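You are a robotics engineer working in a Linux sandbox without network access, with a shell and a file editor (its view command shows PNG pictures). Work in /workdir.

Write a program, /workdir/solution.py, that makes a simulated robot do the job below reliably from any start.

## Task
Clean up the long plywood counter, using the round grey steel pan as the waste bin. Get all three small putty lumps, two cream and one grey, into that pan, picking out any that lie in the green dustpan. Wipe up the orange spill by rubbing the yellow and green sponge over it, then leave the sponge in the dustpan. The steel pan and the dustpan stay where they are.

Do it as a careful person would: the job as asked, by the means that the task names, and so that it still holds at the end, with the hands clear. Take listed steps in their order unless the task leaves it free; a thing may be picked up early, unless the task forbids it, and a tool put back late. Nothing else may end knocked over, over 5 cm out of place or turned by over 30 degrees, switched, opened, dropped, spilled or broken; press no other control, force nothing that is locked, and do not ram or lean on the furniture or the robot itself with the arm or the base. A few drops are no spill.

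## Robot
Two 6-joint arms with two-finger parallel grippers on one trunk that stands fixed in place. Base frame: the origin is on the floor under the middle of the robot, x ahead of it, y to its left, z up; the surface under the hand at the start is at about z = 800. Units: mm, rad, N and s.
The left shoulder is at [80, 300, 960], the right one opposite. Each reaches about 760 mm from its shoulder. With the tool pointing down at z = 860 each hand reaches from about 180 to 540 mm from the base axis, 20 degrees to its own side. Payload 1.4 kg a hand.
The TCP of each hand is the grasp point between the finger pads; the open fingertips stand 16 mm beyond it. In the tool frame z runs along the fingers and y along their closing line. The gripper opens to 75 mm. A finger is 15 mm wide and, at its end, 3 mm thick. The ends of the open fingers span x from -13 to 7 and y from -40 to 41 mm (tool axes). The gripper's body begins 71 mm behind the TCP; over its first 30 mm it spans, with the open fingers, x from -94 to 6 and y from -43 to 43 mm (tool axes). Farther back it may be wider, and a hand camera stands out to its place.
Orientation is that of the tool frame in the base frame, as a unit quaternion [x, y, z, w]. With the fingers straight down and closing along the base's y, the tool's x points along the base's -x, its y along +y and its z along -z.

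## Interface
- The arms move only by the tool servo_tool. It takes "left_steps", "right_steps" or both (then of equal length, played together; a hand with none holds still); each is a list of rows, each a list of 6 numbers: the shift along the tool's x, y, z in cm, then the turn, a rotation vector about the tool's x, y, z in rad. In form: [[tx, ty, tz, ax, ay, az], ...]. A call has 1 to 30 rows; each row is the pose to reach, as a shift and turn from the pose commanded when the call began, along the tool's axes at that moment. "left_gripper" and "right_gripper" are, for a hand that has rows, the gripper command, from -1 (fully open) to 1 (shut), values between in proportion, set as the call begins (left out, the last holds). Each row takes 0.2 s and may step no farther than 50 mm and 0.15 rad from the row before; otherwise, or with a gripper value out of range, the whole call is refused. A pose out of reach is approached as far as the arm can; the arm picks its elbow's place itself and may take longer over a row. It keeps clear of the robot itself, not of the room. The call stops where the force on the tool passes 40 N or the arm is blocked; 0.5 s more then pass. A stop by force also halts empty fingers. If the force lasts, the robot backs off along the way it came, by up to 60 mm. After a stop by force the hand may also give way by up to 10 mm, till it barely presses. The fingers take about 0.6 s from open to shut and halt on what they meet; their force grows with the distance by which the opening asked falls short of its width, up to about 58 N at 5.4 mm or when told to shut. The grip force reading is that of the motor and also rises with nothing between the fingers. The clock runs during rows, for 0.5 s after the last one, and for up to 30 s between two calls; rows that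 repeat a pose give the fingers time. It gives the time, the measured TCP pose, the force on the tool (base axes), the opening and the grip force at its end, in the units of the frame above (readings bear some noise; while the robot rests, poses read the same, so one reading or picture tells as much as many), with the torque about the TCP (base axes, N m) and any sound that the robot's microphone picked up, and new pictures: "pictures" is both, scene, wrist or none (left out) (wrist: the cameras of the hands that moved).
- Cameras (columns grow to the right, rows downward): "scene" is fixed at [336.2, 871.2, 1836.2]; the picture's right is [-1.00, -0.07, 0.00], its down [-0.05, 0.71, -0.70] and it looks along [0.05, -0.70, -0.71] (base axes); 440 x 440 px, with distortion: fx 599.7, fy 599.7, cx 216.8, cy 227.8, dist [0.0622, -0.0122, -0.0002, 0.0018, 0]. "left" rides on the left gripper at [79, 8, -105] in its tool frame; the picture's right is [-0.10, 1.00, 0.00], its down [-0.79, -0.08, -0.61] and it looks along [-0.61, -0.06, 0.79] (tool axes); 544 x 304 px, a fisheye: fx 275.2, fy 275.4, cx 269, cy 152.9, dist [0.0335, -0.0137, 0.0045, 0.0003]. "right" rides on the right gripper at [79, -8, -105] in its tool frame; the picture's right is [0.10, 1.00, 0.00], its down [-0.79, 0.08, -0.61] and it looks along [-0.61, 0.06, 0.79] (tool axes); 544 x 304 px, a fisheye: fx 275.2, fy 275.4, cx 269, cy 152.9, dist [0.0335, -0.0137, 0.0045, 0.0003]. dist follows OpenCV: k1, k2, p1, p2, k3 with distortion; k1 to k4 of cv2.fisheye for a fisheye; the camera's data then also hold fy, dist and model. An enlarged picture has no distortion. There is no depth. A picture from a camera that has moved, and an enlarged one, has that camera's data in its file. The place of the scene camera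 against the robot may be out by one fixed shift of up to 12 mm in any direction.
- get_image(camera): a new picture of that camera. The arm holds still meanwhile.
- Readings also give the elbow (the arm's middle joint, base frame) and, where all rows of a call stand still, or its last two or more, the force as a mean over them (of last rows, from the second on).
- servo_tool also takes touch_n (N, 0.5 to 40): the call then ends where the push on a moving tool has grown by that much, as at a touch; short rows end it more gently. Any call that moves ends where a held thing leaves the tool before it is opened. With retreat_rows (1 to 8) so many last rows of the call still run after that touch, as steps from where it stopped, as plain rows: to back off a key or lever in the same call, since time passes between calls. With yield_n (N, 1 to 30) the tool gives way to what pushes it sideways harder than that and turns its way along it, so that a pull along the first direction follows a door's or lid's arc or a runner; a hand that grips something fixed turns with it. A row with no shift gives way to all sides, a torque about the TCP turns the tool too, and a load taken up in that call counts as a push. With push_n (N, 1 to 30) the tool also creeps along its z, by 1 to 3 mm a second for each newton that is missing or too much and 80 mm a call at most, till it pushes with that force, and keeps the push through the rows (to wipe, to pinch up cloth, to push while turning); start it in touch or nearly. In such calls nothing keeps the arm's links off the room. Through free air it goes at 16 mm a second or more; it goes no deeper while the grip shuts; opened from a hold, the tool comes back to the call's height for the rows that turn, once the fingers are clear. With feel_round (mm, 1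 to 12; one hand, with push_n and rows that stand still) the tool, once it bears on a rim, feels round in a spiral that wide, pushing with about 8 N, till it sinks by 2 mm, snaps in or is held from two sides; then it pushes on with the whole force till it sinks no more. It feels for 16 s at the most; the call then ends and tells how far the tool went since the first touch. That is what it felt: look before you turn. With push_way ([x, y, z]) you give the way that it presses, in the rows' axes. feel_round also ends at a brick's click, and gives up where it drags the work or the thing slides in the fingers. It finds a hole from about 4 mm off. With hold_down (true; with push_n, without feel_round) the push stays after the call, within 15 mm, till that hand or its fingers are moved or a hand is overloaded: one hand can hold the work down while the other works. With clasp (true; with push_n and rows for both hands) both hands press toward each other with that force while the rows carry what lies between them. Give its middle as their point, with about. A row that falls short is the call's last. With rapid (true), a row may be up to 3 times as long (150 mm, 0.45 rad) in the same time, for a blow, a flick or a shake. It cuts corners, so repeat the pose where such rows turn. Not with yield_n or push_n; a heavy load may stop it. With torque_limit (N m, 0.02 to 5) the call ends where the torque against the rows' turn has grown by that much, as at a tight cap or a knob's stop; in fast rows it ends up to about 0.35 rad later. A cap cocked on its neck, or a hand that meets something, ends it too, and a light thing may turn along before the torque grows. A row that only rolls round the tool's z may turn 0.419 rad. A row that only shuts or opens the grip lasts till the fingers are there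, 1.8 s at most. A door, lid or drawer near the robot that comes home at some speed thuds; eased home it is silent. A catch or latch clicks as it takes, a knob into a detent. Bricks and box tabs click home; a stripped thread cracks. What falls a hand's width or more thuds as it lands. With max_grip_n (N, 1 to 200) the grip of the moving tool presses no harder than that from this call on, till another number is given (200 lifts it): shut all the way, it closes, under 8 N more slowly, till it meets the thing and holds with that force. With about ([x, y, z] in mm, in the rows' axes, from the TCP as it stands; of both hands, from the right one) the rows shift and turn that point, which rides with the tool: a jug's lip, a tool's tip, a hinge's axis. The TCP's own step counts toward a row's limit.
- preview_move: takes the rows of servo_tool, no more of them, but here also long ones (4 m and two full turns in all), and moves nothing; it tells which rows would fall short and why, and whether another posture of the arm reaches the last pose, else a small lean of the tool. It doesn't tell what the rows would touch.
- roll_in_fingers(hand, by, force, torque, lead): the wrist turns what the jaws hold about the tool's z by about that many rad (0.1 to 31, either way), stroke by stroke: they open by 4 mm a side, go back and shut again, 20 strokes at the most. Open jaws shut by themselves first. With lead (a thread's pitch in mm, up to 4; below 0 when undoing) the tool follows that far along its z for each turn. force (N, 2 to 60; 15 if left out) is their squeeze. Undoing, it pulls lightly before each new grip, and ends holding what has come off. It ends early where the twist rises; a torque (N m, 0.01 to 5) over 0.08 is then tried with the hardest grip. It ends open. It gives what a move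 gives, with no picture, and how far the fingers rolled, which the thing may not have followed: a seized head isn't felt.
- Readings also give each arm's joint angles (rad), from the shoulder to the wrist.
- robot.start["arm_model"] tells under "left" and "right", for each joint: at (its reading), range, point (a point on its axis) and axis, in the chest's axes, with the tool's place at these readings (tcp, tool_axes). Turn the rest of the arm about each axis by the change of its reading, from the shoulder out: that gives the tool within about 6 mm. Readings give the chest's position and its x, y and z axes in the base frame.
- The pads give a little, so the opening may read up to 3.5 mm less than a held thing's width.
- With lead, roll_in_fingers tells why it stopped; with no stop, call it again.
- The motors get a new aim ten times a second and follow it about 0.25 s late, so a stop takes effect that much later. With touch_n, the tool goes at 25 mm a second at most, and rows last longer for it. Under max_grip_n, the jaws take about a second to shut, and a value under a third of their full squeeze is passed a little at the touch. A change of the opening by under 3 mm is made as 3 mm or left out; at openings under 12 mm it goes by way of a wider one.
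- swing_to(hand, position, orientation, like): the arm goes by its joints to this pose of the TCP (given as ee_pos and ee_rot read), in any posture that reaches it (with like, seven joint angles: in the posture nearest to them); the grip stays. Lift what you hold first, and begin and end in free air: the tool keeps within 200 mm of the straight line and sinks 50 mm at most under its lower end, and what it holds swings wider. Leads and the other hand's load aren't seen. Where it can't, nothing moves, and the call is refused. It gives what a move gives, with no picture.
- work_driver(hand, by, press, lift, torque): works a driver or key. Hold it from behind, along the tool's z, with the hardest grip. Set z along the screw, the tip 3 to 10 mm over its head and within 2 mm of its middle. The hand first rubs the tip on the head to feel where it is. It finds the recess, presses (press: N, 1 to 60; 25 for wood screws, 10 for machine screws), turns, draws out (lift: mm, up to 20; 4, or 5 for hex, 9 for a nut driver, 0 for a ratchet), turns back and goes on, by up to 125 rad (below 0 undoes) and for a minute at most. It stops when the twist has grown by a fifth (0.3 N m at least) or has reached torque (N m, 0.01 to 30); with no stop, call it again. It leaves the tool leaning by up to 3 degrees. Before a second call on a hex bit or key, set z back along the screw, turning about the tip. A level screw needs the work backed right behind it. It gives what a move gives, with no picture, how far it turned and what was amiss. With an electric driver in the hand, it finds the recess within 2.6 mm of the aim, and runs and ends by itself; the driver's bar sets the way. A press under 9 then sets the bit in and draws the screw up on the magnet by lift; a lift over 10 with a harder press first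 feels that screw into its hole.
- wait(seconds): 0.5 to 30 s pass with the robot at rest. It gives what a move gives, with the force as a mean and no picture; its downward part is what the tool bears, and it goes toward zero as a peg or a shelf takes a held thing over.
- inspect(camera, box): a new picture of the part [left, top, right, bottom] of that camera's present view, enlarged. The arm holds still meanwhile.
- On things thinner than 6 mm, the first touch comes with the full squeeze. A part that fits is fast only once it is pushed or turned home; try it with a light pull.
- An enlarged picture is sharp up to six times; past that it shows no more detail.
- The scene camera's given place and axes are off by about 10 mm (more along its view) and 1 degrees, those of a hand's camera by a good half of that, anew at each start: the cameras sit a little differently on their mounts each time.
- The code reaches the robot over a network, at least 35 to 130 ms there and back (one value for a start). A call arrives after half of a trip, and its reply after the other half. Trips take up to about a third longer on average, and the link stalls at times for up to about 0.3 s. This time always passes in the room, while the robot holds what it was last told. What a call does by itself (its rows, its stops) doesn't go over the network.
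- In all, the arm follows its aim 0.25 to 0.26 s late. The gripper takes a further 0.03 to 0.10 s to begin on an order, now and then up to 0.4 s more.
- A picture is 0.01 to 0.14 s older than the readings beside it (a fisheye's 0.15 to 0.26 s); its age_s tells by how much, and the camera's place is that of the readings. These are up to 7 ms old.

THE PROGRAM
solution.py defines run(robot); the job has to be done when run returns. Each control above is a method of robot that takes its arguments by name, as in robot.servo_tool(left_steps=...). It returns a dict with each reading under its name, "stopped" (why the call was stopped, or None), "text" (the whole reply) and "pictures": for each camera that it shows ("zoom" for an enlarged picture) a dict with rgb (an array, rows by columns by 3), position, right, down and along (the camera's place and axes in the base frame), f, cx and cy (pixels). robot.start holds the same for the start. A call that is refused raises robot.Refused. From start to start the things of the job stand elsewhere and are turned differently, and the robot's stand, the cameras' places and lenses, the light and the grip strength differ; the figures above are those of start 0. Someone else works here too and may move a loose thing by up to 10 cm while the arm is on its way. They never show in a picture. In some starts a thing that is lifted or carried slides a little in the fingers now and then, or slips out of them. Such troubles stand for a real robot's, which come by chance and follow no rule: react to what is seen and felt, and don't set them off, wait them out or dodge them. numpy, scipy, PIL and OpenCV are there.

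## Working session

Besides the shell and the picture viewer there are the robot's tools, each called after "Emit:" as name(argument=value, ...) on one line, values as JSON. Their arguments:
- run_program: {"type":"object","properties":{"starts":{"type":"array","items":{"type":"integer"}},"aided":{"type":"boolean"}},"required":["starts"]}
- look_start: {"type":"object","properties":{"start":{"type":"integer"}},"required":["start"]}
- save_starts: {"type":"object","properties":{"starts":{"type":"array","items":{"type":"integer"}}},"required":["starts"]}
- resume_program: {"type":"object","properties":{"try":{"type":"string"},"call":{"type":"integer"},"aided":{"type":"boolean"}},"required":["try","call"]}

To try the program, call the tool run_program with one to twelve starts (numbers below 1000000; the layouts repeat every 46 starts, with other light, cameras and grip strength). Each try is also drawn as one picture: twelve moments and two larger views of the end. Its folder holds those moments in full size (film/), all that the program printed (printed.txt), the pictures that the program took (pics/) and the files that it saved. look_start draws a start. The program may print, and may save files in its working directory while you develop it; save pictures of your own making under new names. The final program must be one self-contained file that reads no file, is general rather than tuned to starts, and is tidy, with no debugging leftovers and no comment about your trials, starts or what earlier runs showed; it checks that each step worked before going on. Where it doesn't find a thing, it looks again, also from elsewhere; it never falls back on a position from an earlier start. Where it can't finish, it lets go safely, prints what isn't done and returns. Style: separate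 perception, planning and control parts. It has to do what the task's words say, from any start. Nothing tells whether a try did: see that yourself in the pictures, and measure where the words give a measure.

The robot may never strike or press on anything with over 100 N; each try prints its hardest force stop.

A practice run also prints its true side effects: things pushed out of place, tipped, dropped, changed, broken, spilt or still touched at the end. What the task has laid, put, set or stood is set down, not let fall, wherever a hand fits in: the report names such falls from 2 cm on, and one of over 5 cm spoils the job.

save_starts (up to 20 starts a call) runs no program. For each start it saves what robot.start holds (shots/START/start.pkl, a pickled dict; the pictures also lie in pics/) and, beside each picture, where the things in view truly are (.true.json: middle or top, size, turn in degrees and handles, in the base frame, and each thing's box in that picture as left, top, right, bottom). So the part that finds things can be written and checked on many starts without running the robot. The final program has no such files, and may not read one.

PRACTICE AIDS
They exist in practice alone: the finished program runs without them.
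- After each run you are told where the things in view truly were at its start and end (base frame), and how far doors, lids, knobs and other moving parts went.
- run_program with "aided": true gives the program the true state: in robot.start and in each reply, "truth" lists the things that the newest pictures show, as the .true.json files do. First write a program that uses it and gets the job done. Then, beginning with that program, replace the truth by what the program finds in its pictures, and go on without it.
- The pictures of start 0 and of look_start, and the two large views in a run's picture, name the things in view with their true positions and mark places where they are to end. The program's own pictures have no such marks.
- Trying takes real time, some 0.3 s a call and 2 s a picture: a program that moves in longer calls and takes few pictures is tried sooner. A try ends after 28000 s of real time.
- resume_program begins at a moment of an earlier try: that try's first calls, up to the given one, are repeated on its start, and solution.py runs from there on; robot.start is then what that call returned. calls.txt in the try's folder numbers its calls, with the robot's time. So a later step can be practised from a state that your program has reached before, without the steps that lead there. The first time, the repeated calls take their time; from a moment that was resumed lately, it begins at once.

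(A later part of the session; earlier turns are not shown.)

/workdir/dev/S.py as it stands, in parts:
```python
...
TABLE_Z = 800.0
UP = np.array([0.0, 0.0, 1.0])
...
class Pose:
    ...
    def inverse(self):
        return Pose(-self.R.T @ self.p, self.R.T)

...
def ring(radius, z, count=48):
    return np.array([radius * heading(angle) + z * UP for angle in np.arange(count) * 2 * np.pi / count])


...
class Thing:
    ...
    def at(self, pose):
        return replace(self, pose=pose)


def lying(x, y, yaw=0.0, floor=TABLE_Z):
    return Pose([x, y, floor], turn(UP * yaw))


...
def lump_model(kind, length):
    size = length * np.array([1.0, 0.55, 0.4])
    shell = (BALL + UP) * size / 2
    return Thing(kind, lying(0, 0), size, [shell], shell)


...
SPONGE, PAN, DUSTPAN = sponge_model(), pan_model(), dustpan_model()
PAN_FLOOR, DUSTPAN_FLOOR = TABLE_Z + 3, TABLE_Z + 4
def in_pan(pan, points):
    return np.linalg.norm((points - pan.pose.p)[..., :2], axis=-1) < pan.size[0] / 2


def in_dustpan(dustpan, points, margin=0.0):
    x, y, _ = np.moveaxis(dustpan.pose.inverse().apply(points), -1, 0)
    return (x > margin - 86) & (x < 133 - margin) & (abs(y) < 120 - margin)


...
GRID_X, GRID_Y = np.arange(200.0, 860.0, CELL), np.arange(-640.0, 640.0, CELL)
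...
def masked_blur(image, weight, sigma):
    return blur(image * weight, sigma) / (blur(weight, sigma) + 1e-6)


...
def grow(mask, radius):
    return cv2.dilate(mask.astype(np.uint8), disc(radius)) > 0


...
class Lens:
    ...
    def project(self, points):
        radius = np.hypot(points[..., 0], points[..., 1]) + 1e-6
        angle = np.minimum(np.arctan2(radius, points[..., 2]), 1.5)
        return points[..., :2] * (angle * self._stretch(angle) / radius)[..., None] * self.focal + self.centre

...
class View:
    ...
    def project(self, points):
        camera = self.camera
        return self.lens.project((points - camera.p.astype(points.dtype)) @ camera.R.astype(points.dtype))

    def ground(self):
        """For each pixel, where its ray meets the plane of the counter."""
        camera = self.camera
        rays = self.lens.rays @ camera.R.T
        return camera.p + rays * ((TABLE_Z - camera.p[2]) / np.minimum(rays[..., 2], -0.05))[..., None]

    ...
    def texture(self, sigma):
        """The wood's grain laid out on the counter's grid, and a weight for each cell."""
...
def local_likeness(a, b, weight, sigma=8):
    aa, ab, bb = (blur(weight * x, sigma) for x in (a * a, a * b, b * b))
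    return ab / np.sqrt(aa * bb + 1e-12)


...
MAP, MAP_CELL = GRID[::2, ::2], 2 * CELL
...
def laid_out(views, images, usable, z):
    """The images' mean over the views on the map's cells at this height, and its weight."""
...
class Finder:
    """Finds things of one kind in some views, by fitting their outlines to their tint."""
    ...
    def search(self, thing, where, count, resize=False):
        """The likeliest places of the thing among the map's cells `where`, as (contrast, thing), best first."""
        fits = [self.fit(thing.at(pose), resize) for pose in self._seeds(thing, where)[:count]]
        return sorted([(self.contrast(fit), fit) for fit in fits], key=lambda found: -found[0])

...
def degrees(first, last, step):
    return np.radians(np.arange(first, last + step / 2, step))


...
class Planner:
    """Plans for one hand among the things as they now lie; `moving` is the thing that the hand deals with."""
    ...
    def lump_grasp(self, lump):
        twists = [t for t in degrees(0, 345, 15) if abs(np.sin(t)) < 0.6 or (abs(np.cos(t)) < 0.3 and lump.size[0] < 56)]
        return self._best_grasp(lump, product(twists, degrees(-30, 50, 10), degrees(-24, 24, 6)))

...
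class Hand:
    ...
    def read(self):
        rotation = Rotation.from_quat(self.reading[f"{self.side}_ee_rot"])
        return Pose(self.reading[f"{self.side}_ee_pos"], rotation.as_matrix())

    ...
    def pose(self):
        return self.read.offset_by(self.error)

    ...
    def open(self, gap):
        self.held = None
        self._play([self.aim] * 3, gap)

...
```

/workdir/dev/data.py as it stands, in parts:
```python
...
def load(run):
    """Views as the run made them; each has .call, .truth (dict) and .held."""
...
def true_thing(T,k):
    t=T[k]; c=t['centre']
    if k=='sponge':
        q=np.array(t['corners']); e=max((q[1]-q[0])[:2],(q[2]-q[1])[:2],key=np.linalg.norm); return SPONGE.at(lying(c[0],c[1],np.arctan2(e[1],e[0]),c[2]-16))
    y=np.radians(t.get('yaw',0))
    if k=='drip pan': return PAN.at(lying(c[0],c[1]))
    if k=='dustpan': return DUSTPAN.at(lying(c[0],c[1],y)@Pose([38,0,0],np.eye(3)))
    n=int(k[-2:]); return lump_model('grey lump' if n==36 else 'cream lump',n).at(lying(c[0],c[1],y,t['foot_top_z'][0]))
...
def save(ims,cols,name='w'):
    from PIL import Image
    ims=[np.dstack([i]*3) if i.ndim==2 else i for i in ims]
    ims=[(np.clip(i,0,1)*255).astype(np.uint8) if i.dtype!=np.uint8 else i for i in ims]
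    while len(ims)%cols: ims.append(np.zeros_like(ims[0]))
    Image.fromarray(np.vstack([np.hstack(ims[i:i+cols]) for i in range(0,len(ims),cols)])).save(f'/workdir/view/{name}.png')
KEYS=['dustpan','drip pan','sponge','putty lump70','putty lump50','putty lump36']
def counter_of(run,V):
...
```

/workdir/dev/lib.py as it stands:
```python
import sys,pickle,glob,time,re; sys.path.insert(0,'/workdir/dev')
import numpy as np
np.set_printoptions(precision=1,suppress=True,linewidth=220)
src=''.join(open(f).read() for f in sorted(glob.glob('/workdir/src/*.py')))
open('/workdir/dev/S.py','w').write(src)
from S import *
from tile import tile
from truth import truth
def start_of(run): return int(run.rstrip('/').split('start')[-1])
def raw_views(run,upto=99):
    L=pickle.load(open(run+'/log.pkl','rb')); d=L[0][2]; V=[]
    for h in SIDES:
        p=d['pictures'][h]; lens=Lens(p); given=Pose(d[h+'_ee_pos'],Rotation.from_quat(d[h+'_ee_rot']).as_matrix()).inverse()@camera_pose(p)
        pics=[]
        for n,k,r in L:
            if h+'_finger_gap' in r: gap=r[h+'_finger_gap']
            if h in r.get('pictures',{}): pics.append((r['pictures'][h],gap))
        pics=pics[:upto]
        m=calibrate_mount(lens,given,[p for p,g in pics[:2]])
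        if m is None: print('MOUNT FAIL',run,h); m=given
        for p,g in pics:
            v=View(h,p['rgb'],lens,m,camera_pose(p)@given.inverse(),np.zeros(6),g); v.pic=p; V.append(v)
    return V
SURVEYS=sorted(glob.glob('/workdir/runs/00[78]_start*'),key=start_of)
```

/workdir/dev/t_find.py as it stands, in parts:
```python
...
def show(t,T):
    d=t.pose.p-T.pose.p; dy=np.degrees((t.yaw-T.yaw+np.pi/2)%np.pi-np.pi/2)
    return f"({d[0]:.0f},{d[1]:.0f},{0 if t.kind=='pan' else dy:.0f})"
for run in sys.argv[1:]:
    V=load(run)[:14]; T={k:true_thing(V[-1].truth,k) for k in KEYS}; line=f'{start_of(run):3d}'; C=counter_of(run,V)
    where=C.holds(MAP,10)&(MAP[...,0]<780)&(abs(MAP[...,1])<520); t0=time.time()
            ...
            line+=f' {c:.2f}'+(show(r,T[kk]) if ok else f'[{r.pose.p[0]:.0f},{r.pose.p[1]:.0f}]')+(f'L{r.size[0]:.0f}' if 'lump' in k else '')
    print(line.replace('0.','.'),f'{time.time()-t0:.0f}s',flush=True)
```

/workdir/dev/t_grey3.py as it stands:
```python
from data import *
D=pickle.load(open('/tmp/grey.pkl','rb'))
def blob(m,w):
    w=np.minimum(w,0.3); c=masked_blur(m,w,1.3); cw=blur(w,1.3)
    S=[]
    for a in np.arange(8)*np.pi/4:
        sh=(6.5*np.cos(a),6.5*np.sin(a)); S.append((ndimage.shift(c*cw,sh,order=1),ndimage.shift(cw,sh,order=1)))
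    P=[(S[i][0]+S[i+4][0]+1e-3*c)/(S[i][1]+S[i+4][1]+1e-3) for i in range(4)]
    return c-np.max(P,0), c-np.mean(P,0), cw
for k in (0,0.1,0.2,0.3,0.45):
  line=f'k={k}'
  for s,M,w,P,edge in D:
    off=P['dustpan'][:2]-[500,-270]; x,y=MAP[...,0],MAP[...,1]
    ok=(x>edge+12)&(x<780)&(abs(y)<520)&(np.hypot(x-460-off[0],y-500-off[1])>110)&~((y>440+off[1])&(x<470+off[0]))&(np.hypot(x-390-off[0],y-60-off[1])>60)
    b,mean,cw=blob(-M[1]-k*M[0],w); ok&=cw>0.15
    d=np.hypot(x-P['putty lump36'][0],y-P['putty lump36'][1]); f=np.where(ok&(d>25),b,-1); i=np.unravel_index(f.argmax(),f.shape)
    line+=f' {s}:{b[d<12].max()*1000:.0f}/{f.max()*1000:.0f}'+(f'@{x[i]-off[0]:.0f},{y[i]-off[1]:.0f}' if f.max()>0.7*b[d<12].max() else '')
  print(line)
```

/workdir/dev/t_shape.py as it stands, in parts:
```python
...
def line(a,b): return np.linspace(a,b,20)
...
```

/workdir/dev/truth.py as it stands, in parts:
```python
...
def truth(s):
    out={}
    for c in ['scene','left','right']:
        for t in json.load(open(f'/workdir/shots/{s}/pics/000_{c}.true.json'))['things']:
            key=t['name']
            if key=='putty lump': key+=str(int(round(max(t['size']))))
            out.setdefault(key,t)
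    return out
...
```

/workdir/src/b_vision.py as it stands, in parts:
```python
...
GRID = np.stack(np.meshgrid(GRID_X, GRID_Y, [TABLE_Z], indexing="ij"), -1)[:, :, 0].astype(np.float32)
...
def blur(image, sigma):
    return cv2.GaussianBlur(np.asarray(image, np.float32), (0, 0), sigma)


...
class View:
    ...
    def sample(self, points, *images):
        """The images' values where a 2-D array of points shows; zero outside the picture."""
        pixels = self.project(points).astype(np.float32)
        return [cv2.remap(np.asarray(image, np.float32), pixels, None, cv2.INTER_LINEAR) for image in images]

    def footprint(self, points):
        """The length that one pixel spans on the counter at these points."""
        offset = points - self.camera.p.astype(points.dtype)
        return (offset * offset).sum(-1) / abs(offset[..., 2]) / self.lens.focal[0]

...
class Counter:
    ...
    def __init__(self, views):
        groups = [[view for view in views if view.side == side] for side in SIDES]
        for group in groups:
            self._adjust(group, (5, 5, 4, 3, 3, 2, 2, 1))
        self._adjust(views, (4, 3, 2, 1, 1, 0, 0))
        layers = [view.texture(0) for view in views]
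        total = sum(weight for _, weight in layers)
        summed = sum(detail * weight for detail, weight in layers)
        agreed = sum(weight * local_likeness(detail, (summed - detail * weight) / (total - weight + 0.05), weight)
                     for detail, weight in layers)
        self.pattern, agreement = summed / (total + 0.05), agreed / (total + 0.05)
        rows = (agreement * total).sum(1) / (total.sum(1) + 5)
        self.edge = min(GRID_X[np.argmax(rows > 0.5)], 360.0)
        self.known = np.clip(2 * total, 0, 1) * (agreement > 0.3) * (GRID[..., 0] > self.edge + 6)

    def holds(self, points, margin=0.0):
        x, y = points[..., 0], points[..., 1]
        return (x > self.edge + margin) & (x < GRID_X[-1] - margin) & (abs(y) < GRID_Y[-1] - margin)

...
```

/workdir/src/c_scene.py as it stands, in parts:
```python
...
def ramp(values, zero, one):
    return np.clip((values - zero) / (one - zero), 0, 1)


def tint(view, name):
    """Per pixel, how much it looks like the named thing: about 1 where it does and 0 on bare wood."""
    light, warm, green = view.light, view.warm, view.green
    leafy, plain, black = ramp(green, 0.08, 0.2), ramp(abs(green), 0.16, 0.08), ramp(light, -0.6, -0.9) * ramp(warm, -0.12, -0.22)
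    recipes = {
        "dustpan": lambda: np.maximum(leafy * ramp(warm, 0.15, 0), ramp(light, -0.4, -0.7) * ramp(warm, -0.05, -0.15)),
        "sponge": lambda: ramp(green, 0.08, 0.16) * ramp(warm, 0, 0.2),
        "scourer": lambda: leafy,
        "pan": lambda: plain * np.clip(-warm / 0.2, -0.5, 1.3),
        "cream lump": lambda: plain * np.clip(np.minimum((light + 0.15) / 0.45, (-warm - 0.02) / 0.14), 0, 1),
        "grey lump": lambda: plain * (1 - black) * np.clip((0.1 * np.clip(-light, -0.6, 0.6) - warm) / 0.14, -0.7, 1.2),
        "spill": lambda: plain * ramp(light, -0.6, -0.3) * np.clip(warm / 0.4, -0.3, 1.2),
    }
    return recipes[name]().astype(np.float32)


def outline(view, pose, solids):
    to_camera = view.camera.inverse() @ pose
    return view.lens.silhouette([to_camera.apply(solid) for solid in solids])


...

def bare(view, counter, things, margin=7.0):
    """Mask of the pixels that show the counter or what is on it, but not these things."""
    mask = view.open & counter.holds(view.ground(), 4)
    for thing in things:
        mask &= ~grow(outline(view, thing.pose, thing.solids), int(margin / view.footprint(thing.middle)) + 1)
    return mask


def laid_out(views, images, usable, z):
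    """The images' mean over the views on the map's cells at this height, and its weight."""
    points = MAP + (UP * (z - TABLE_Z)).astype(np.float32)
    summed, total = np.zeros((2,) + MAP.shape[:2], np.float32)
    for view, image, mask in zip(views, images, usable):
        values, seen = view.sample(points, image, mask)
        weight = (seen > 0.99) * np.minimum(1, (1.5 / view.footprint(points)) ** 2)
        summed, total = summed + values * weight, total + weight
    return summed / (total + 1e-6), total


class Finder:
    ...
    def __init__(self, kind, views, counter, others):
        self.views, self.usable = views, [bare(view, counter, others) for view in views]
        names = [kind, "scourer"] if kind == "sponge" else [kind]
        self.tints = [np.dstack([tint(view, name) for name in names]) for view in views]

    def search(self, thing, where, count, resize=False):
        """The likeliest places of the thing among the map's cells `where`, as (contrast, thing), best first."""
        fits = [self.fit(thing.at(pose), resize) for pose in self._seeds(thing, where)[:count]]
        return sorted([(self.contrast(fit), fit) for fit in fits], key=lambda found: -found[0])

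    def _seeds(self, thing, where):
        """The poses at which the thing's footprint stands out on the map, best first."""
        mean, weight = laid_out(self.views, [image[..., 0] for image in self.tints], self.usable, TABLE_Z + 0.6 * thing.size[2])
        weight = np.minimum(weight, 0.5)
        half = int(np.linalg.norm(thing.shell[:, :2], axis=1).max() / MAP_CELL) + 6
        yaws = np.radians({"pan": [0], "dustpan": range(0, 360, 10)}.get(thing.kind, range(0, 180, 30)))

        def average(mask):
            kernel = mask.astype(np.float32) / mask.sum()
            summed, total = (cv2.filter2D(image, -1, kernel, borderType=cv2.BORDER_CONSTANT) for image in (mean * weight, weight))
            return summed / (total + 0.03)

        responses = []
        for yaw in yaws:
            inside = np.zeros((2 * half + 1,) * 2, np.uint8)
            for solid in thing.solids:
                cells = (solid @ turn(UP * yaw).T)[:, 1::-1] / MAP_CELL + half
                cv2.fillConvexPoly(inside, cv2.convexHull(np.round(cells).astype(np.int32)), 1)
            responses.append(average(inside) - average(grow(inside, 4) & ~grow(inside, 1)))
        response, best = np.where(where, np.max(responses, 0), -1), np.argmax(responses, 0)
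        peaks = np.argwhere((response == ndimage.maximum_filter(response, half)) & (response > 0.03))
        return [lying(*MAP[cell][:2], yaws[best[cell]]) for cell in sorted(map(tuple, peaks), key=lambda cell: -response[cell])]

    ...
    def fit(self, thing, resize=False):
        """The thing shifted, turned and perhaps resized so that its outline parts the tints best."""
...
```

```bash
cd /workdir/dev; python3 - <<'E'
s=open('t_grey3.py').read()
s=s.replace("    b,mean,cw","    ok&=~((abs(x-470-off[0])<175)&(abs(y+270-off[1])<165))&~((abs(x-715-off[0])<30)&(abs(y-199-off[1])<80))&(x>300+off[0]+15)\n    b,mean,cw")
s+='''
for s,M,w,P,edge in D:
    off=P['dustpan'][:2]-[500,-270]; x,y=MAP[...,0],MAP[...,1]
    d=np.hypot(x-P['putty lump36'][0],y-P['putty lump36'][1]); bit=(abs(x-715-off[0])<30)&(abs(y-199-off[1])<60)
    print(s,'lump',(M[:,d<7].mean(1)*100).round(),'ring',(M[:,(d>22)&(d<30)].mean(1)*100).round(),'bit',(M[:,bit][:,M[0][bit].argsort()[:20]].mean(1)*100).round(),end=';')
'''
exec(s)
E
```

```text
k=0 0:42/57@710,328 12:91/66@710,328 15:28/66@712,330 19:108/71 28:73/77@713,328 3:39/67@712,330 32:116/66 34:83/65@706,326 1:42/62@320,388 15:29/66@712,330 19:108/71 2:30/70@712,328 22:55/65@706,330 39:39/58@710,328 7:34/64@708,326 9:36/65@715,323
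k=0.1 0:66/46@714,328 12:117/57 15:43/57@712,330 19:120/61 28:102/67 3:46/58@712,330 32:135/57 34:101/56 1:65/51@320,388 15:45/57@712,330 19:122/61 2:53/60@712,328 22:81/56 39:57/48@710,328 7:58/55@708,326 9:50/55@715,323
k=0.2 0:98/59 12:138/50 15:77/53 19:136/54 28:131/56 3:82/50 32:151/58 34:117/65 1:87/54 15:79/53 19:137/54 2:83/61@392,120 22:106/55 39:83/57 7:87/56 9:72/60@395,123
k=0.3 0:134/81 12:155/71 15:114/72 19:151/79 28:148/69 3:129/71 32:174/79 34:135/80 1:111/77 15:114/71 19:153/77 2:118/84@392,120 22:129/79 39:113/79 7:115/78 9:112/81@395,123
k=0.45 0:189/114 12:179/104 15:171/104 19:175/129@398,198 28:180/100 3:199/119 32:214/111 34:169/115 1:146/111@392,120 15:172/103 19:178/125@394,202 2:183/118 22:171/114 39:165/111 7:160/112 9:175/105
0 lump [-21. -12.   0.] ring [13. -7.  0.] bit [-77. -10.   1.];12 lump [-15. -12.   0.] ring [ 4. -2.  1.] bit [-77.  -7.   0.];15 lump [-13. -11.   0.] ring [10. -9. -0.] bit [-86.  -9.   0.];19 lump [-17. -12.   1.] ring [ 1. -0.  0.] bit [-88.  -9.   1.];28 lump [-15. -13.   0.] ring [ 4. -2. -0.] bit [-81. -12.   1.];3 lump [-25. -11.   0.] ring [ 8. -8. -0.] bit [-76. -11.   1.];32 lump [-27. -11.   0.] ring [-7.  1.  0.] bit [-76.  -7.   0.];34 lump [-18. -12.   1.] ring [ 4. -3.  0.] bit [-73. -10.   0.];1 lump [-21. -12.   0.] ring [-1. -7. -0.] bit [-77. -12.   0.];15 lump [-13. -12.   0.] ring [10. -9. -0.] bit [-86.  -8.   0.];19 lump [-17. -12.   1.] ring [ 2. -0.  0.] bit [-88. -10.   1.];2 lump [-28. -11.   0.] ring [ 3. -8. -0.] bit [-79. -12.   0.];22 lump [-14. -12.   0.] ring [ 8. -4.  1.] bit [-72. -11.   1.];39 lump [-18. -12.   1.] ring [15. -8. -0.] bit [-86.  -7.   1.];7 lump [-17. -13.   0.] ring [15. -9. -0.] bit [-81. -11.   1.];9 lump [-15. -13.   0.] ring [ 4. -8. -0.] bit [-95. -10.   1.];
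```

```bash
cd /workdir/dev; python3 - <<'E'
from data import *
np.set_printoptions(precision=0,linewidth=250)
for run in sorted(glob.glob('/workdir/runs/01[34]_*')):
    V=load(run)[:14]; C=counter_of(run,V); offx=V[-1].truth['dustpan']['centre'][0]-462
    layers=[v.texture(0) for v in V]; total=sum(w for _,w in layers); summed=sum(d*w for d,w in layers)
    agreed=sum(w*local_likeness(d,(summed-d*w)/(total-w+0.05),w) for d,w in layers)
    rows=(agreed/(total+.05)*total).sum(1)/(total.sum(1)+5)
    m,w=laid_out(V,[v.wood for v in V],[v.open for v in V],800); wood=((m*np.minimum(w,1))[:,60:260].sum(1)/np.minimum(w,1)[:,60:260].sum(1))
    X=295+offx+np.arange(-40,70,10)
    print(start_of(run),offx,C.edge-295-offx,np.interp(X,GRID_X,rows)*100,np.interp(X,MAP[:,0,0],wood)*100)
E
```

```text
0 50.0 11.0 [ 5.  5.  6. 11. 22. 47. 82. 88. 91. 93. 94.] [26. 24. 26. 25. 27. 48. 86. 85. 84. 83. 83.]
12 50.0 11.0 [-3. -4. -2.  5.  3. 50. 81. 88. 91. 93. 93.] [26. 24. 22. 26. 23. 54. 88. 83. 80. 79. 79.]
15 0.0 11.0 [ 9.  9. 10. 19. 26. 44. 72. 74. 75. 76. 78.] [34. 29. 25. 23. 23. 46. 93. 93. 93. 94. 94.]
19 -50.0 -9.0 [ 2.  4.  8. 49. 64. 70. 79. 82. 85. 86. 87.] [ 0.  1. 23. 44. 35. 43. 93. 95. 94. 94. 95.]
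28 -49.0 -8.0 [ 0.  0. 36. 49. 69. 72. 81. 84. 87. 88. 89.] [ 2.  1. 29. 43. 29. 43. 84. 80. 78. 77. 77.]
3 0.0 7.0 [15.  9.  8.  8. 11. 14. 62. 66. 67. 69. 71.] [32. 28. 25. 23. 23. 46. 94. 94. 94. 94. 95.]
32 50.0 11.0 [ 3.  2.  2.  4. 12. 53. 83. 89. 92. 94. 94.] [26. 25. 23. 27. 28. 52. 97. 95. 95. 95. 95.]
34 50.0 11.0 [ 1. -1. -1.  4. 13. 45. 82. 89. 92. 94. 94.] [28. 26. 24. 28. 29. 59. 98. 96. 96. 96. 95.]
1 0.0 11.0 [-5. -4.  1. 12. 29. 52. 81. 88. 92. 93. 93.] [38. 33. 30. 26. 23. 43. 89. 86. 83. 81. 79.]
15 0.0 11.0 [10. 10. 10. 18. 26. 45. 74. 75. 76. 77. 79.] [34. 29. 25. 23. 23. 46. 93. 93. 93. 94. 94.]
19 -50.0 -7.0 [ 2.  3.  7. 48. 62. 69. 78. 82. 85. 87. 87.] [ 0.  1. 25. 44. 35. 43. 92. 95. 94. 95. 95.]
2 0.0 13.0 [-4.  0.  2. 11. 25. 44. 84. 90. 91. 92. 92.] [41. 34. 29. 27. 23. 41. 95. 95. 95. 95. 95.]
22 50.0 11.0 [ 7.  8. 11. 15. 23. 44. 85. 90. 92. 93. 93.] [23. 20. 19. 19. 25. 52. 99. 98. 97. 85. 82.]
39 50.0 11.0 [ 5.  4.  3.  5. 19. 51. 81. 88. 91. 93. 94.] [27. 24. 24. 26. 25. 53. 97. 96. 95. 94. 95.]
7 0.0 -1.0 [ 0. 13. 24. 37. 53. 68. 86. 89. 91. 91. 91.] [26. 27. 23. 21. 21. 47. 95. 92. 86. 80. 81.]
9 -51.0 -4.0 [ 0.  0. 15. 37. 49. 55. 70. 76. 76. 77. 78.] [ 1. 17. 52. 36. 29. 41. 95. 95. 94. 93. 94.]
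```

```bash
cd /workdir; python3 - <<'E'
p='src/b_vision.py'; s=open(p).read()
s=s.replace('''        rows = (agreement * total).sum(1) / (total.sum(1) + 5)
        self.edge = min(GRID_X[np.argmax(rows > 0.5)], 360.0)
        self.known = np.clip(2 * total, 0, 1) * (agreement > 0.3) * (GRID[..., 0] > self.edge + 6)
''','''        wood, seen = np.sum([view.sample(GRID, view.wood, view.open) for view in views], axis=(0, 3))
        self.edge = min(GRID_X[np.argmax(ndimage.minimum_filter1d(wood / (seen + 1), 9, origin=-4) > 0.55)], 380.0)
        self.known = np.clip(2 * total, 0, 1) * (agreement > 0.3) * self.holds(GRID, 6)
''')
open(p,'w').write(s)
p='src/c_scene.py'; s=open(p).read()
a=s.index('def tint('); b=s.index('def outline(')
s=s[:a]+'''def tint(view, name):
    """Per pixel, how much it looks like the named thing: about 1 where it does and 0 on bare wood."""
    light, warm, green = view.light, view.warm, view.green
    leafy, plain = ramp(green, 0.08, 0.2), ramp(abs(green), 0.16, 0.08)
    recipes = {
        "dustpan": lambda: np.maximum(leafy * ramp(warm, 0.15, 0), ramp(light, -0.4, -0.7) * ramp(warm, -0.05, -0.15)),
        "sponge": lambda: ramp(green, 0.08, 0.16) * ramp(warm, 0, 0.2),
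        "scourer": lambda: leafy,
        "pan": lambda: plain * np.clip(-warm / 0.2, -0.5, 1.3),
        "cream lump": lambda: plain * np.clip(-warm / 0.18, 0, 1.1) * ramp(light, -0.35, 0.25),
        "grey lump": lambda: plain * np.clip(-warm / 0.12, -0.5, 1.2) * ramp(light, GA, GB),
        "spill": lambda: plain * ramp(light, -0.6, -0.3) * np.clip(warm / 0.4, -0.3, 1.2),
        "not wood": lambda: np.max([ramp(abs(warm), 0.13, 0.2), ramp(green, -0.025, -0.055), leafy, ramp(light, -0.4, -0.6)], 0),
    }
    return recipes[name]().astype(np.float32)

GA,GB=0.25,-0.1

'''+s[b:]
s+='''

def find_clutter(views, counter, known):
    """Points that fill whatever else stands on the counter: the places where no view shows bare wood."""
    step = 8.0
    axes = np.arange(counter.edge, 800, step), np.arange(-600, 600, step), TABLE_Z + np.arange(step / 2, 150, step)
    voxels = np.stack(np.meshgrid(*axes, indexing="ij"), -1).astype(np.float32)
    flat = voxels.reshape(len(voxels), -1, 3)
    full, empty = np.zeros((2,) + flat.shape[:2], np.float32)
    for view in views:
        foreign, seen = view.sample(flat, blur(tint(view, "not wood"), 1.0), bare(view, counter, known))
        weight = (seen > 0.99) * np.minimum(1, 3.0 / view.footprint(flat * [1, 1, 0] + UP * TABLE_Z))
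        full, empty = full + weight * (foreign > 0.4), empty + weight * (foreign <= 0.4)
    labels, _ = ndimage.label(((full > 1.5) & (empty < 0.3 * full)).reshape(voxels.shape[:3]), np.ones((3, 3, 3)))
    parts = [voxels[box][labels[box] == i + 1] for i, box in enumerate(ndimage.find_objects(labels)) if box[2].start == 0]
    return np.vstack([np.zeros((0, 3))] + [part for part in parts if np.ptp(part[:, :2], axis=0).max() > 95])
'''
open(p,'w').write(s)
E
rm runs/*/counter.pkl; cd dev; cat > t_clut.py <<'E'
from data import *
ims=[]
for run in sys.argv[1:]:
    V=load(run)[:14]; T={k:true_thing(V[-1].truth,k) for k in KEYS}; C=counter_of(run,V); off=np.r_[np.array(V[-1].truth['dustpan']['centre'][:2])-[462,-270],0]
    t0=time.time(); P=find_clutter(V,C,[T[k] for k in KEYS[:3]])
    D=np.vstack([ring(61,z) for z in (900,916)])+[476,451,0]+off
    d=cKDTree(P).query(D)[0]
    print(start_of(run),C.edge-off[0],len(P),f'{time.time()-t0:.1f}s disc rim to cloud',np.percentile(d,[50,90,100]))
    im=np.zeros((520,1200,3),np.uint8)
    for p in P[np.argsort(P[:,2])]:
        c=cv2.applyColorMap(np.uint8([[(p[2]-800)*1.7]]),cv2.COLORMAP_JET)[0,0][::-1].tolist(); cv2.rectangle(im,(int(p[1]+596),int(p[0]-284)),(int(p[1]+604),int(p[0]-276)),c,-1)
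    for q in [D]+[t.points for t in T.values()]:
        for p in q: cv2.circle(im,(int(p[1]+600),int(p[0]-280)),1,(255,255,255),-1)
    ims.append(cv2.resize(im,None,fx=.42,fy=.42,interpolation=cv2.INTER_AREA))
save(ims,3)
E
python3 t_clut.py ../runs/013_start{0,12,3,19,28,34} ../runs/014_start{15,9,22}
```

```text
0 306.0 6005 0.2s disc rim to cloud [ 6.5 19.3 21.7]
12 306.0 5948 0.3s disc rim to cloud [ 7.3 20.8 22.8]
3 308.0 5976 0.3s disc rim to cloud [ 5.  21.  23.1]
19 310.0 2948 0.3s disc rim to cloud [16.  25.6 32.2]
28 309.0 5295 0.3s disc rim to cloud [ 5.5 19.4 23. ]
34 306.0 4301 0.2s disc rim to cloud [15.8 26.8 35.4]
15 308.0 5756 0.3s disc rim to cloud [ 5.  20.3 22.7]
9 311.0 5167 0.3s disc rim to cloud [ 4.7 16.3 18.6]
22 306.0 5969 0.3s disc rim to cloud [ 5.3 19.9 23.8]
```

View /workdir/view/w.png

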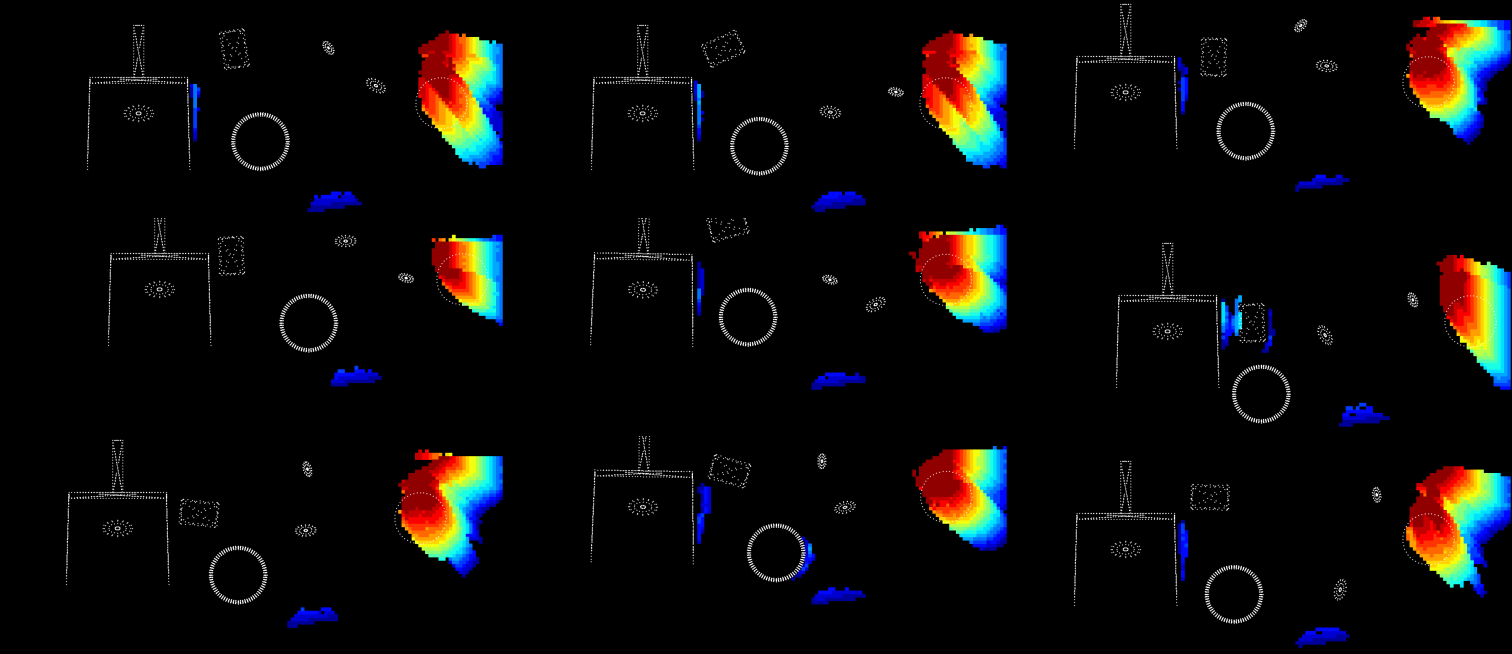

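```bash
cd /workdir/dev; python3 - <<'E'
from data import *
ims=[]
for run in ['013_start12','013_start34']:
    run='/workdir/runs/'+run
    V=load(run)[:14]; C=counter_of(run,V); off=np.r_[np.array(V[-1].truth['dustpan']['centre'][:2])-[462,-270],0]
    for i in (0,2,3,4,6,7):
        v=V[i]; im=v.rgb.copy(); m=(blur(tint(v,'not wood'),1)>0.4)&bare(v,C,[])
        cs,_=cv2.findContours(m.astype(np.uint8),cv2.RETR_LIST,cv2.CHAIN_APPROX_NONE); cv2.drawContours(im,cs,-1,(0,255,255),1)
        for z in (900,916): cv2.polylines(im,[np.round(v.project(ring(61,z)+[476,451,0]+off)).astype(np.int32)],True,(255,0,255),1)
        ims.append(im)
save(ims,3)
E
```

```text
(no output)
```

View /workdir/view/w.png

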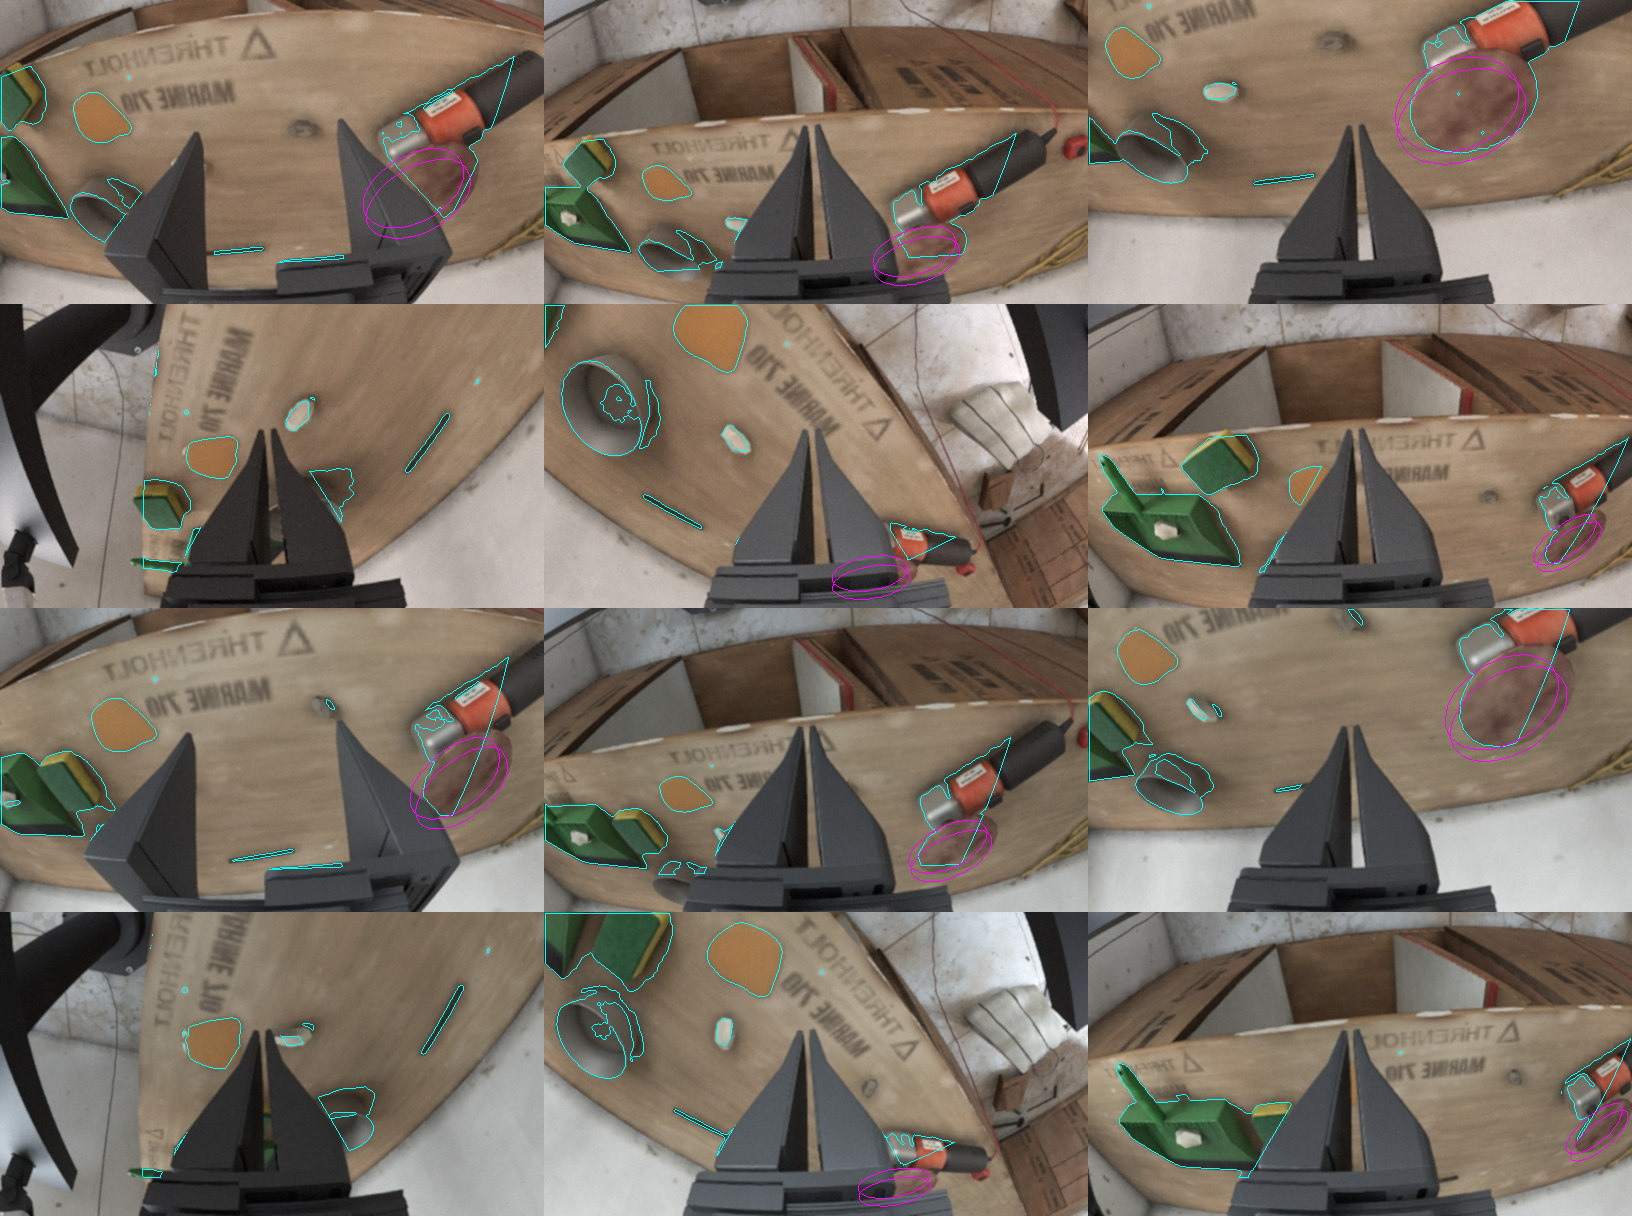

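```bash
cd /workdir; python3 - <<'E'
p='src/c_scene.py'; s=open(p).read()
s=s.replace('''        "not wood": lambda: np.max([ramp(abs(warm), 0.13, 0.2), ramp(green, -0.025, -0.055), leafy, ramp(light, -0.4, -0.6)], 0),
''','''        "not wood": lambda: np.max([ramp(abs(warm), 0.13, 0.2), ramp(green, -0.025, -0.055), leafy, black], 0),
''').replace('''    leafy, plain = ramp(green, 0.08, 0.2), ramp(abs(green), 0.16, 0.08)
''','''    leafy, plain = ramp(green, 0.08, 0.2), ramp(abs(green), 0.16, 0.08)
    black = ramp(light, -0.4, -0.7) * ramp(warm, 0, -0.08)
''').replace("np.maximum(leafy * ramp(warm, 0.15, 0), ramp(light, -0.4, -0.7) * ramp(warm, -0.05, -0.15))","np.maximum(leafy * ramp(warm, 0.15, 0), black)")
a=s.index('def bare('); b=s.index('def laid_out(')
s=s[:a]+'''def covered(view, things, margin):
    """Mask of the pixels that the things cover, with a margin in mm."""
    mask = np.zeros(view.lens.shape, bool)
    for thing in things:
        mask |= grow(outline(view, thing.pose, thing.solids), int(margin / view.footprint(thing.middle)) + 1)
    return mask


'''+s[b:]
s=s.replace('''        self.views, self.usable = views, [bare(view, counter, others) for view in views]
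''','''        self.views = views
        self.usable = [view.open & counter.holds(view.ground(), 2) & ~covered(view, others, 7) for view in views]
''')
s=s.replace('''        foreign, seen = view.sample(flat, blur(tint(view, "not wood"), 1.0), bare(view, counter, known))
''','''        backdrop = ~counter.holds(view.ground()) & (view.light > -0.25) & (view.warm < 0)
        foreign, seen = view.sample(flat, blur(tint(view, "not wood") * ~backdrop, 1.0), view.open & ~covered(view, known, 14))
''')
s=s.replace('''        fits = [self.fit(thing.at(pose), resize) for pose in self._seeds(thing, where)[:count]]
''','''        centre = Pose(np.median(thing.solids[0], 0) * [1, 1, 0], np.eye(3))
        turns = {"sponge": (0, 45, 90, 135), "dustpan": (0, 180)}.get(thing.kind, [0])
        fits = [self.fit(thing.at(seed @ centre @ lying(0, 0, np.radians(angle), 0) @ centre.inverse()), resize)
                for seed in self._seeds(thing, where)[:count] for angle in turns]
''')
s=s.replace("        return [lying(*MAP[cell][:2], yaws[best[cell]]) for cell","        return [lying(*MAP[cell][:2], yaws[best[cell]], thing.pose.p[2]) for cell")
open(p,'w').write(s)
E
cd dev; cat > t_clut2.py <<'E'
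from data import *
class Sc: pass
ims=[]
for run in sys.argv[1:]:
    V=load(run)[:14]; T={k:true_thing(V[-1].truth,k) for k in KEYS}; C=counter_of(run,V); off=np.r_[np.array(V[-1].truth['dustpan']['centre'][:2])-[462,-270],0]
    P=find_clutter(V,C,[T[k] for k in KEYS[:3]])
    sc=Sc(); sc.things=list(T.values()); line=f'{start_of(run)} {len(P)}'
    for k in KEYS[4:]:
        for cl in (np.zeros((0,3)),P):
            sc.clutter=cl; c,g=Planner('left',V[7].error,sc,T[k]).lump_grasp(T[k]); line+=f' {c:.1f}'
        line+=' |'
    print(line)
    im=np.zeros((520,1200,3),np.uint8)
    for p in P[np.argsort(P[:,2])]:
        c=cv2.applyColorMap(np.uint8([[(p[2]-800)*1.7]]),cv2.COLORMAP_JET)[0,0][::-1].tolist(); cv2.rectangle(im,(int(p[1]+596),int(p[0]-284)),(int(p[1]+604),int(p[0]-276)),c,-1)
    for q in [ring(61,905)+[466,467,0]+off]+[t.points for t in T.values()]:
        for p in q: cv2.circle(im,(int(p[1]+600),int(p[0]-280)),1,(255,255,255),-1)
    ims.append(cv2.resize(im,None,fx=.3,fy=.3,interpolation=cv2.INTER_AREA))
save(ims,4)
E
python3 t_clut2.py ../runs/013_start{0,12,3,19,28,34,32} ../runs/014_start{15,9,22,39,2}
```

```text
0 5541 0.0 0.2 | 0.0 0.0 |
12 5629 0.4 0.4 | 0.0 0.6 |
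3 5803 0.0 0.0 | 0.0 0.0 |
19 4555 0.2 0.2 | 0.0 0.5 |
28 6180 0.0 0.0 | 0.0 0.0 |
34 4934 0.4 0.4 | 0.0 1.3 |
32 5708 1.6 1.6 | 0.1 0.1 |
15 5591 0.0 0.0 | 0.0 0.0 |
9 5752 0.0 0.0 | 0.0 0.0 |
22 5309 0.7 0.7 | 0.0 1.3 |
39 5986 0.2 0.2 | 0.0 0.0 |
2 5606 0.0 0.0 | 0.0 0.0 |
```

View /workdir/view/w.png

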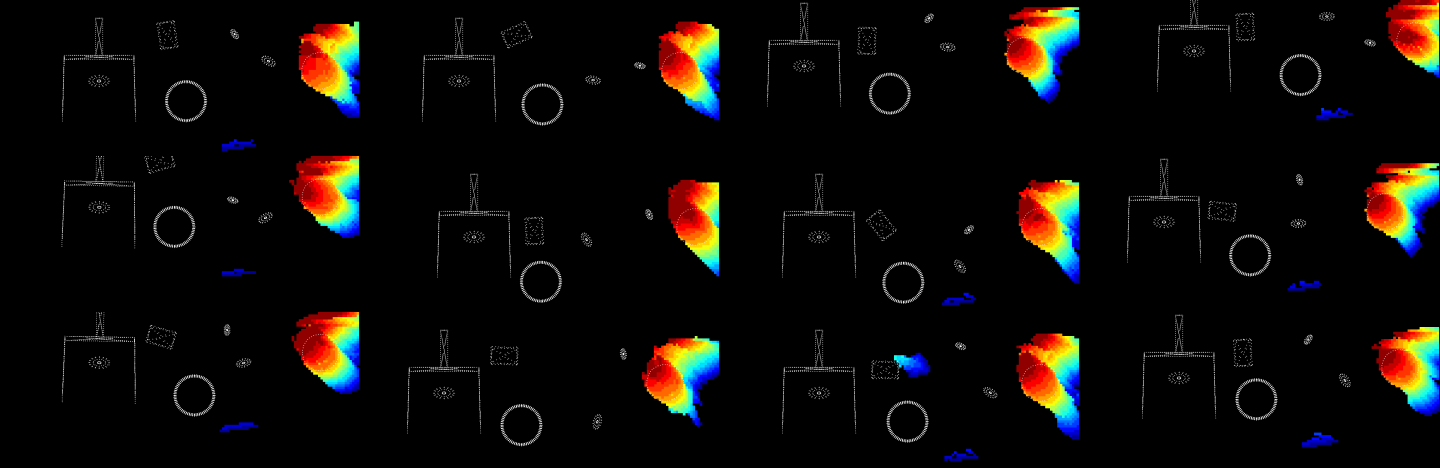

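```bash
cd /workdir; python3 - <<'E'
p='src/c_scene.py'; s=open(p).read()
s=s.replace('''"pan": lambda: plain * np.clip(-warm / 0.2, -0.5, 1.3),''','''"pan": lambda: plain * np.clip(-warm / 0.2, -0.5, 1.3) * ramp(light, -1.2, -0.8),''')
s=s.replace('''        "not wood": lambda: np.max([ramp(abs(warm), 0.13, 0.2), ramp(green''','''        "not wood": lambda: np.max([ramp(warm, -0.13, -0.2), ramp(green''')
s+='''

def find_spill(views, counter, known, near=None):
    """The map's cells that are stained orange.  `near` an earlier spill, faint traces count too."""
    usable = [view.open & ~covered(view, known, 10) for view in views]
    mean, weight = laid_out(views, [tint(view, "spill") for view in views], usable, TABLE_Z)
    seen = (weight > 0.1) & counter.holds(MAP, 6)
    stain = masked_blur(mean, seen, 1.0)
    if near is None:
        labels, count = ndimage.label(seen & (stain > 0.5))
        return MAP[(labels > 0) & (labels == 1 + np.argmax(np.bincount(labels.ravel())[1:], axis=0) if count else False)]
    distance = cKDTree(near).query(MAP, distance_upper_bound=80)[0]
    return MAP[seen & (distance < 25) & (stain > np.median(stain[seen & (distance < 80)]) + 0.2)]


class Scene:
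    """What is known of the things on the counter.  `lumps` are those that are not in the pan yet."""

    LUMPS = {"cream lump": (2, 58.0), "grey lump": (1, 38.0)}
    LIKELY = {"dustpan": 0.5, "pan": 0.5, "sponge": 0.15, "cream lump": 0.3, "grey lump": 0.12}

    def __init__(self):
        self.counter = self.pan = self.dustpan = self.sponge = None
        self.lumps, self.binned, self.false_leads = [], [], []
        self.spill = self.clutter = np.zeros((0, 3))

    @property
    def things(self):
        return [thing for thing in [self.pan, self.dustpan, self.sponge] + self.lumps + self.binned if thing]

    def take(self, thing):
        self.lumps = [lump for lump in self.lumps if lump is not thing]
        if thing is self.sponge:
            self.sponge = None

    def _on_floor(self, thing):
        inside = thing.kind not in ("pan", "dustpan") and in_dustpan(self.dustpan, thing.pose.p)
        return thing.at(lying(*thing.pose.p[:2], thing.yaw, DUSTPAN_FLOOR if inside else TABLE_Z))

    def _search(self, views, model, others, where, count, resize=False):
        found = Finder(model.kind, views, self.counter, others).search(model, where, count, resize)
        return [(contrast, self._on_floor(thing)) for contrast, thing in found]

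    def update(self, views, counter):
        self.counter = counter
        area = counter.holds(MAP, 10) & (MAP[..., 0] < 790) & (abs(MAP[..., 1]) < 500)
        self.log = {}
        def best(model, others):
            self.log[model.kind] = found = self._search(views, model, others, area, 2)
            return found[0][1]
        self.dustpan = best(DUSTPAN, [])
        self.pan = best(PAN, [self.dustpan])
        self.sponge = best(SPONGE, [])
        known = [self.dustpan, self.pan, self.sponge]
        self.spill = find_spill(views, counter, known)
        self.clutter = find_clutter(views, counter, known)
        free = area & (cKDTree(self.clutter).query(MAP, distance_upper_bound=20)[0] > 20) & ~in_pan(self.pan, MAP)
        self.lumps = []
        for kind, (count, length) in self.LUMPS.items():
            self.log[kind] = found = self._search(views, lump_model(kind, length), [self.pan, self.sponge] + self.lumps, free, 8, True)
            self.lumps += [lump for _, lump in found[:count]]
'''
open(p,'w').write(s)
E
cd dev; cat > t_scene.py <<'E'
from data import *
import S
def show(t,T):
    d=t.pose.p-T.pose.p; dy=np.degrees((t.yaw-T.yaw+np.pi/2)%np.pi-np.pi/2)
    return f"({d[0]:.0f},{d[1]:.0f},{0 if t.kind=='pan' else dy:.0f})"
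for run in sys.argv[1:]:
    V=load(run)[:14]; T={k:true_thing(V[-1].truth,k) for k in KEYS}; line=f'{start_of(run):3d}'; C=counter_of(run,V); t0=time.time()
    off=T['dustpan'].pose.p-[500,-270,800]
    sc=Scene(); sc.update(V,C)
    for kind,R in sc.log.items():
        line+=f' |{kind[0]}'; n=0; last=[]
        for c,r in R:
            if any(np.linalg.norm(r.pose.p-q)<25 for q in last): continue
            last.append(r.pose.p)
            t=min([t for t in T.values() if t.kind==kind],key=lambda t:np.linalg.norm(t.pose.p-r.pose.p))
            ok=np.linalg.norm(t.pose.p-r.pose.p)<25
            if not ok:
                n+=1
                if n>1: continue
            line+=f' {c:.2f}'+(show(r,t) if ok else f'[{r.pose.p[0]-off[0]:.0f},{r.pose.p[1]-off[1]:.0f}]'*(kind[0]=='g'))
    print(line.replace('0.','.'),len(sc.spill),f'{time.time()-t0:.0f}s',flush=True)
E
cat > par.sh <<'E'
#!/bin/bash
# par.sh script runs...
s=$1; shift; n=$(( ($#+1)/2 )); python3 -c "import lib"
python3 $s "${@:1:$n}" > /tmp/a.txt 2>&1 & sleep 1; python3 $s "${@:$((n+1))}" > /tmp/b.txt 2>&1; wait; cat /tmp/a.txt /tmp/b.txt
E
chmod +x par.sh; ./par.sh t_scene.py ../runs/013_start{0,12,3,19,28,34,32} ../runs/014_start{15,9,22,39,2,1,7}
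```

```text
  0 |d .87(1,-1,0) .36 |p .93(-2,-1,0) .23 |s .79(-1,0,-1) |c .96(1,-2,3) .83(-2,-2,-0) .11 |g .42(-4,0,32) .05[600,-264] 333 13s
 12 |d .87(0,1,1) .19 |p .95(-3,-1,0) .23 |s .76(-1,-0,1) |c .97(0,-1,0) .92(-2,-2,2) .26 |g .70(-3,-2,13) .30[707,240] 328 16s
  3 |d .80(0,-3,0) .37 |p .81(-3,-1,0) .05 |s .38(-1,-9,-11) |c .97(2,-8,4) .66(-3,-2,5) .49 |g .41[708,240] .33(-3,-4,4) 311 15s
 19 |d .88(1,0,-0) .09 |p .91(-2,-1,0) .19 |s .68(0,-2,0) |c .97(0,-2,-2) .54(-3,-4,4) .31 |g .72(-4,-6,3) .26[394,129] 304 10s
 28 |d .89(1,-2,-0) .35 |p .89(0,-2,0) .19 |s .86(1,-2,0) |c .97(1,-4,1) .91(-2,-4,-5) .39 |g .66(-1,-2,9) .14[395,194] 326 11s
 34 |d .86(1,1,0) .05 |p .92(-6,-0,0) -.01 |s .90(-4,-1,1) |c .96(-1,-1,0) .77(-6,-4,-2) .21 |g .61(-7,-5,3) .31[708,188] 309 11s
 32 |d .87(0,2,0) .16 |p .87(-4,0,0) .27 |s .90(-2,-0,2) |c .98(0,-2,-0) .69(-4,-3,0) .28 |g .82(-4,-3,3) .18[390,132] 328 10s
 15 |d .81(-2,-4,0) .32 |p .84(-2,-3,0) .06 |s .56(-3,-5,1) .21 |c .85(-5,-3,-4) .76(0,-8,4) .51 |g .25[600,-200] .24(-5,4,19) 312 12s
  9 |d .74(-5,0,-1) .19 |p .90(-6,1,0) .55 |s .79(-3,2,-1) |c .82(-4,-2,-3) .81(-7,0,5) .46 |g .46[498,-256] .36(-1,-2,-0) 318 12s
 22 |d .87(1,1,-0) .38 |p .91(-3,0,0) .19 |s .79(-1,-0,1) |c .97(2,-1,2) .80(-5,-3,-5) .49 |g .50(-4,-4,10) .41[706,238] 323 15s
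 39 |d .88(2,2,0) .17 |p .92(-3,0,0) .24 |s .93(-2,-0,0) |c .96(1,-1,0) .81(-5,-3,-3) .55 |g .45(-5,-2,22) .20[600,-190] 331 14s
  2 |d .88(0,0,0) .00 |p .93(-2,-0,0) -.00 |s .77(-1,-0,-1) |c .96(0,-1,0) .84(-2,-3,3) .49 |g .33(-2,-5,3) .05[600,-214] 335 10s
  1 |d .89(1,0,-0) .32 |p .89(-3,0,0) .08 |s .92(-1,-1,0) |c .97(-1,-1,2) .93(-3,-2,1) .51 |g .19(-9,0,52) .08[600,-228] 325 13s
  7 |d .88(-0,2,-1) .34 |p .88(-3,-1,0) -.03 |s .73(-1,-1,0) |c .90(-1,-3,4) .85(-4,-4,-1) .49 |g .45(-3,-2,18) .20[390,132] 321 11s
```

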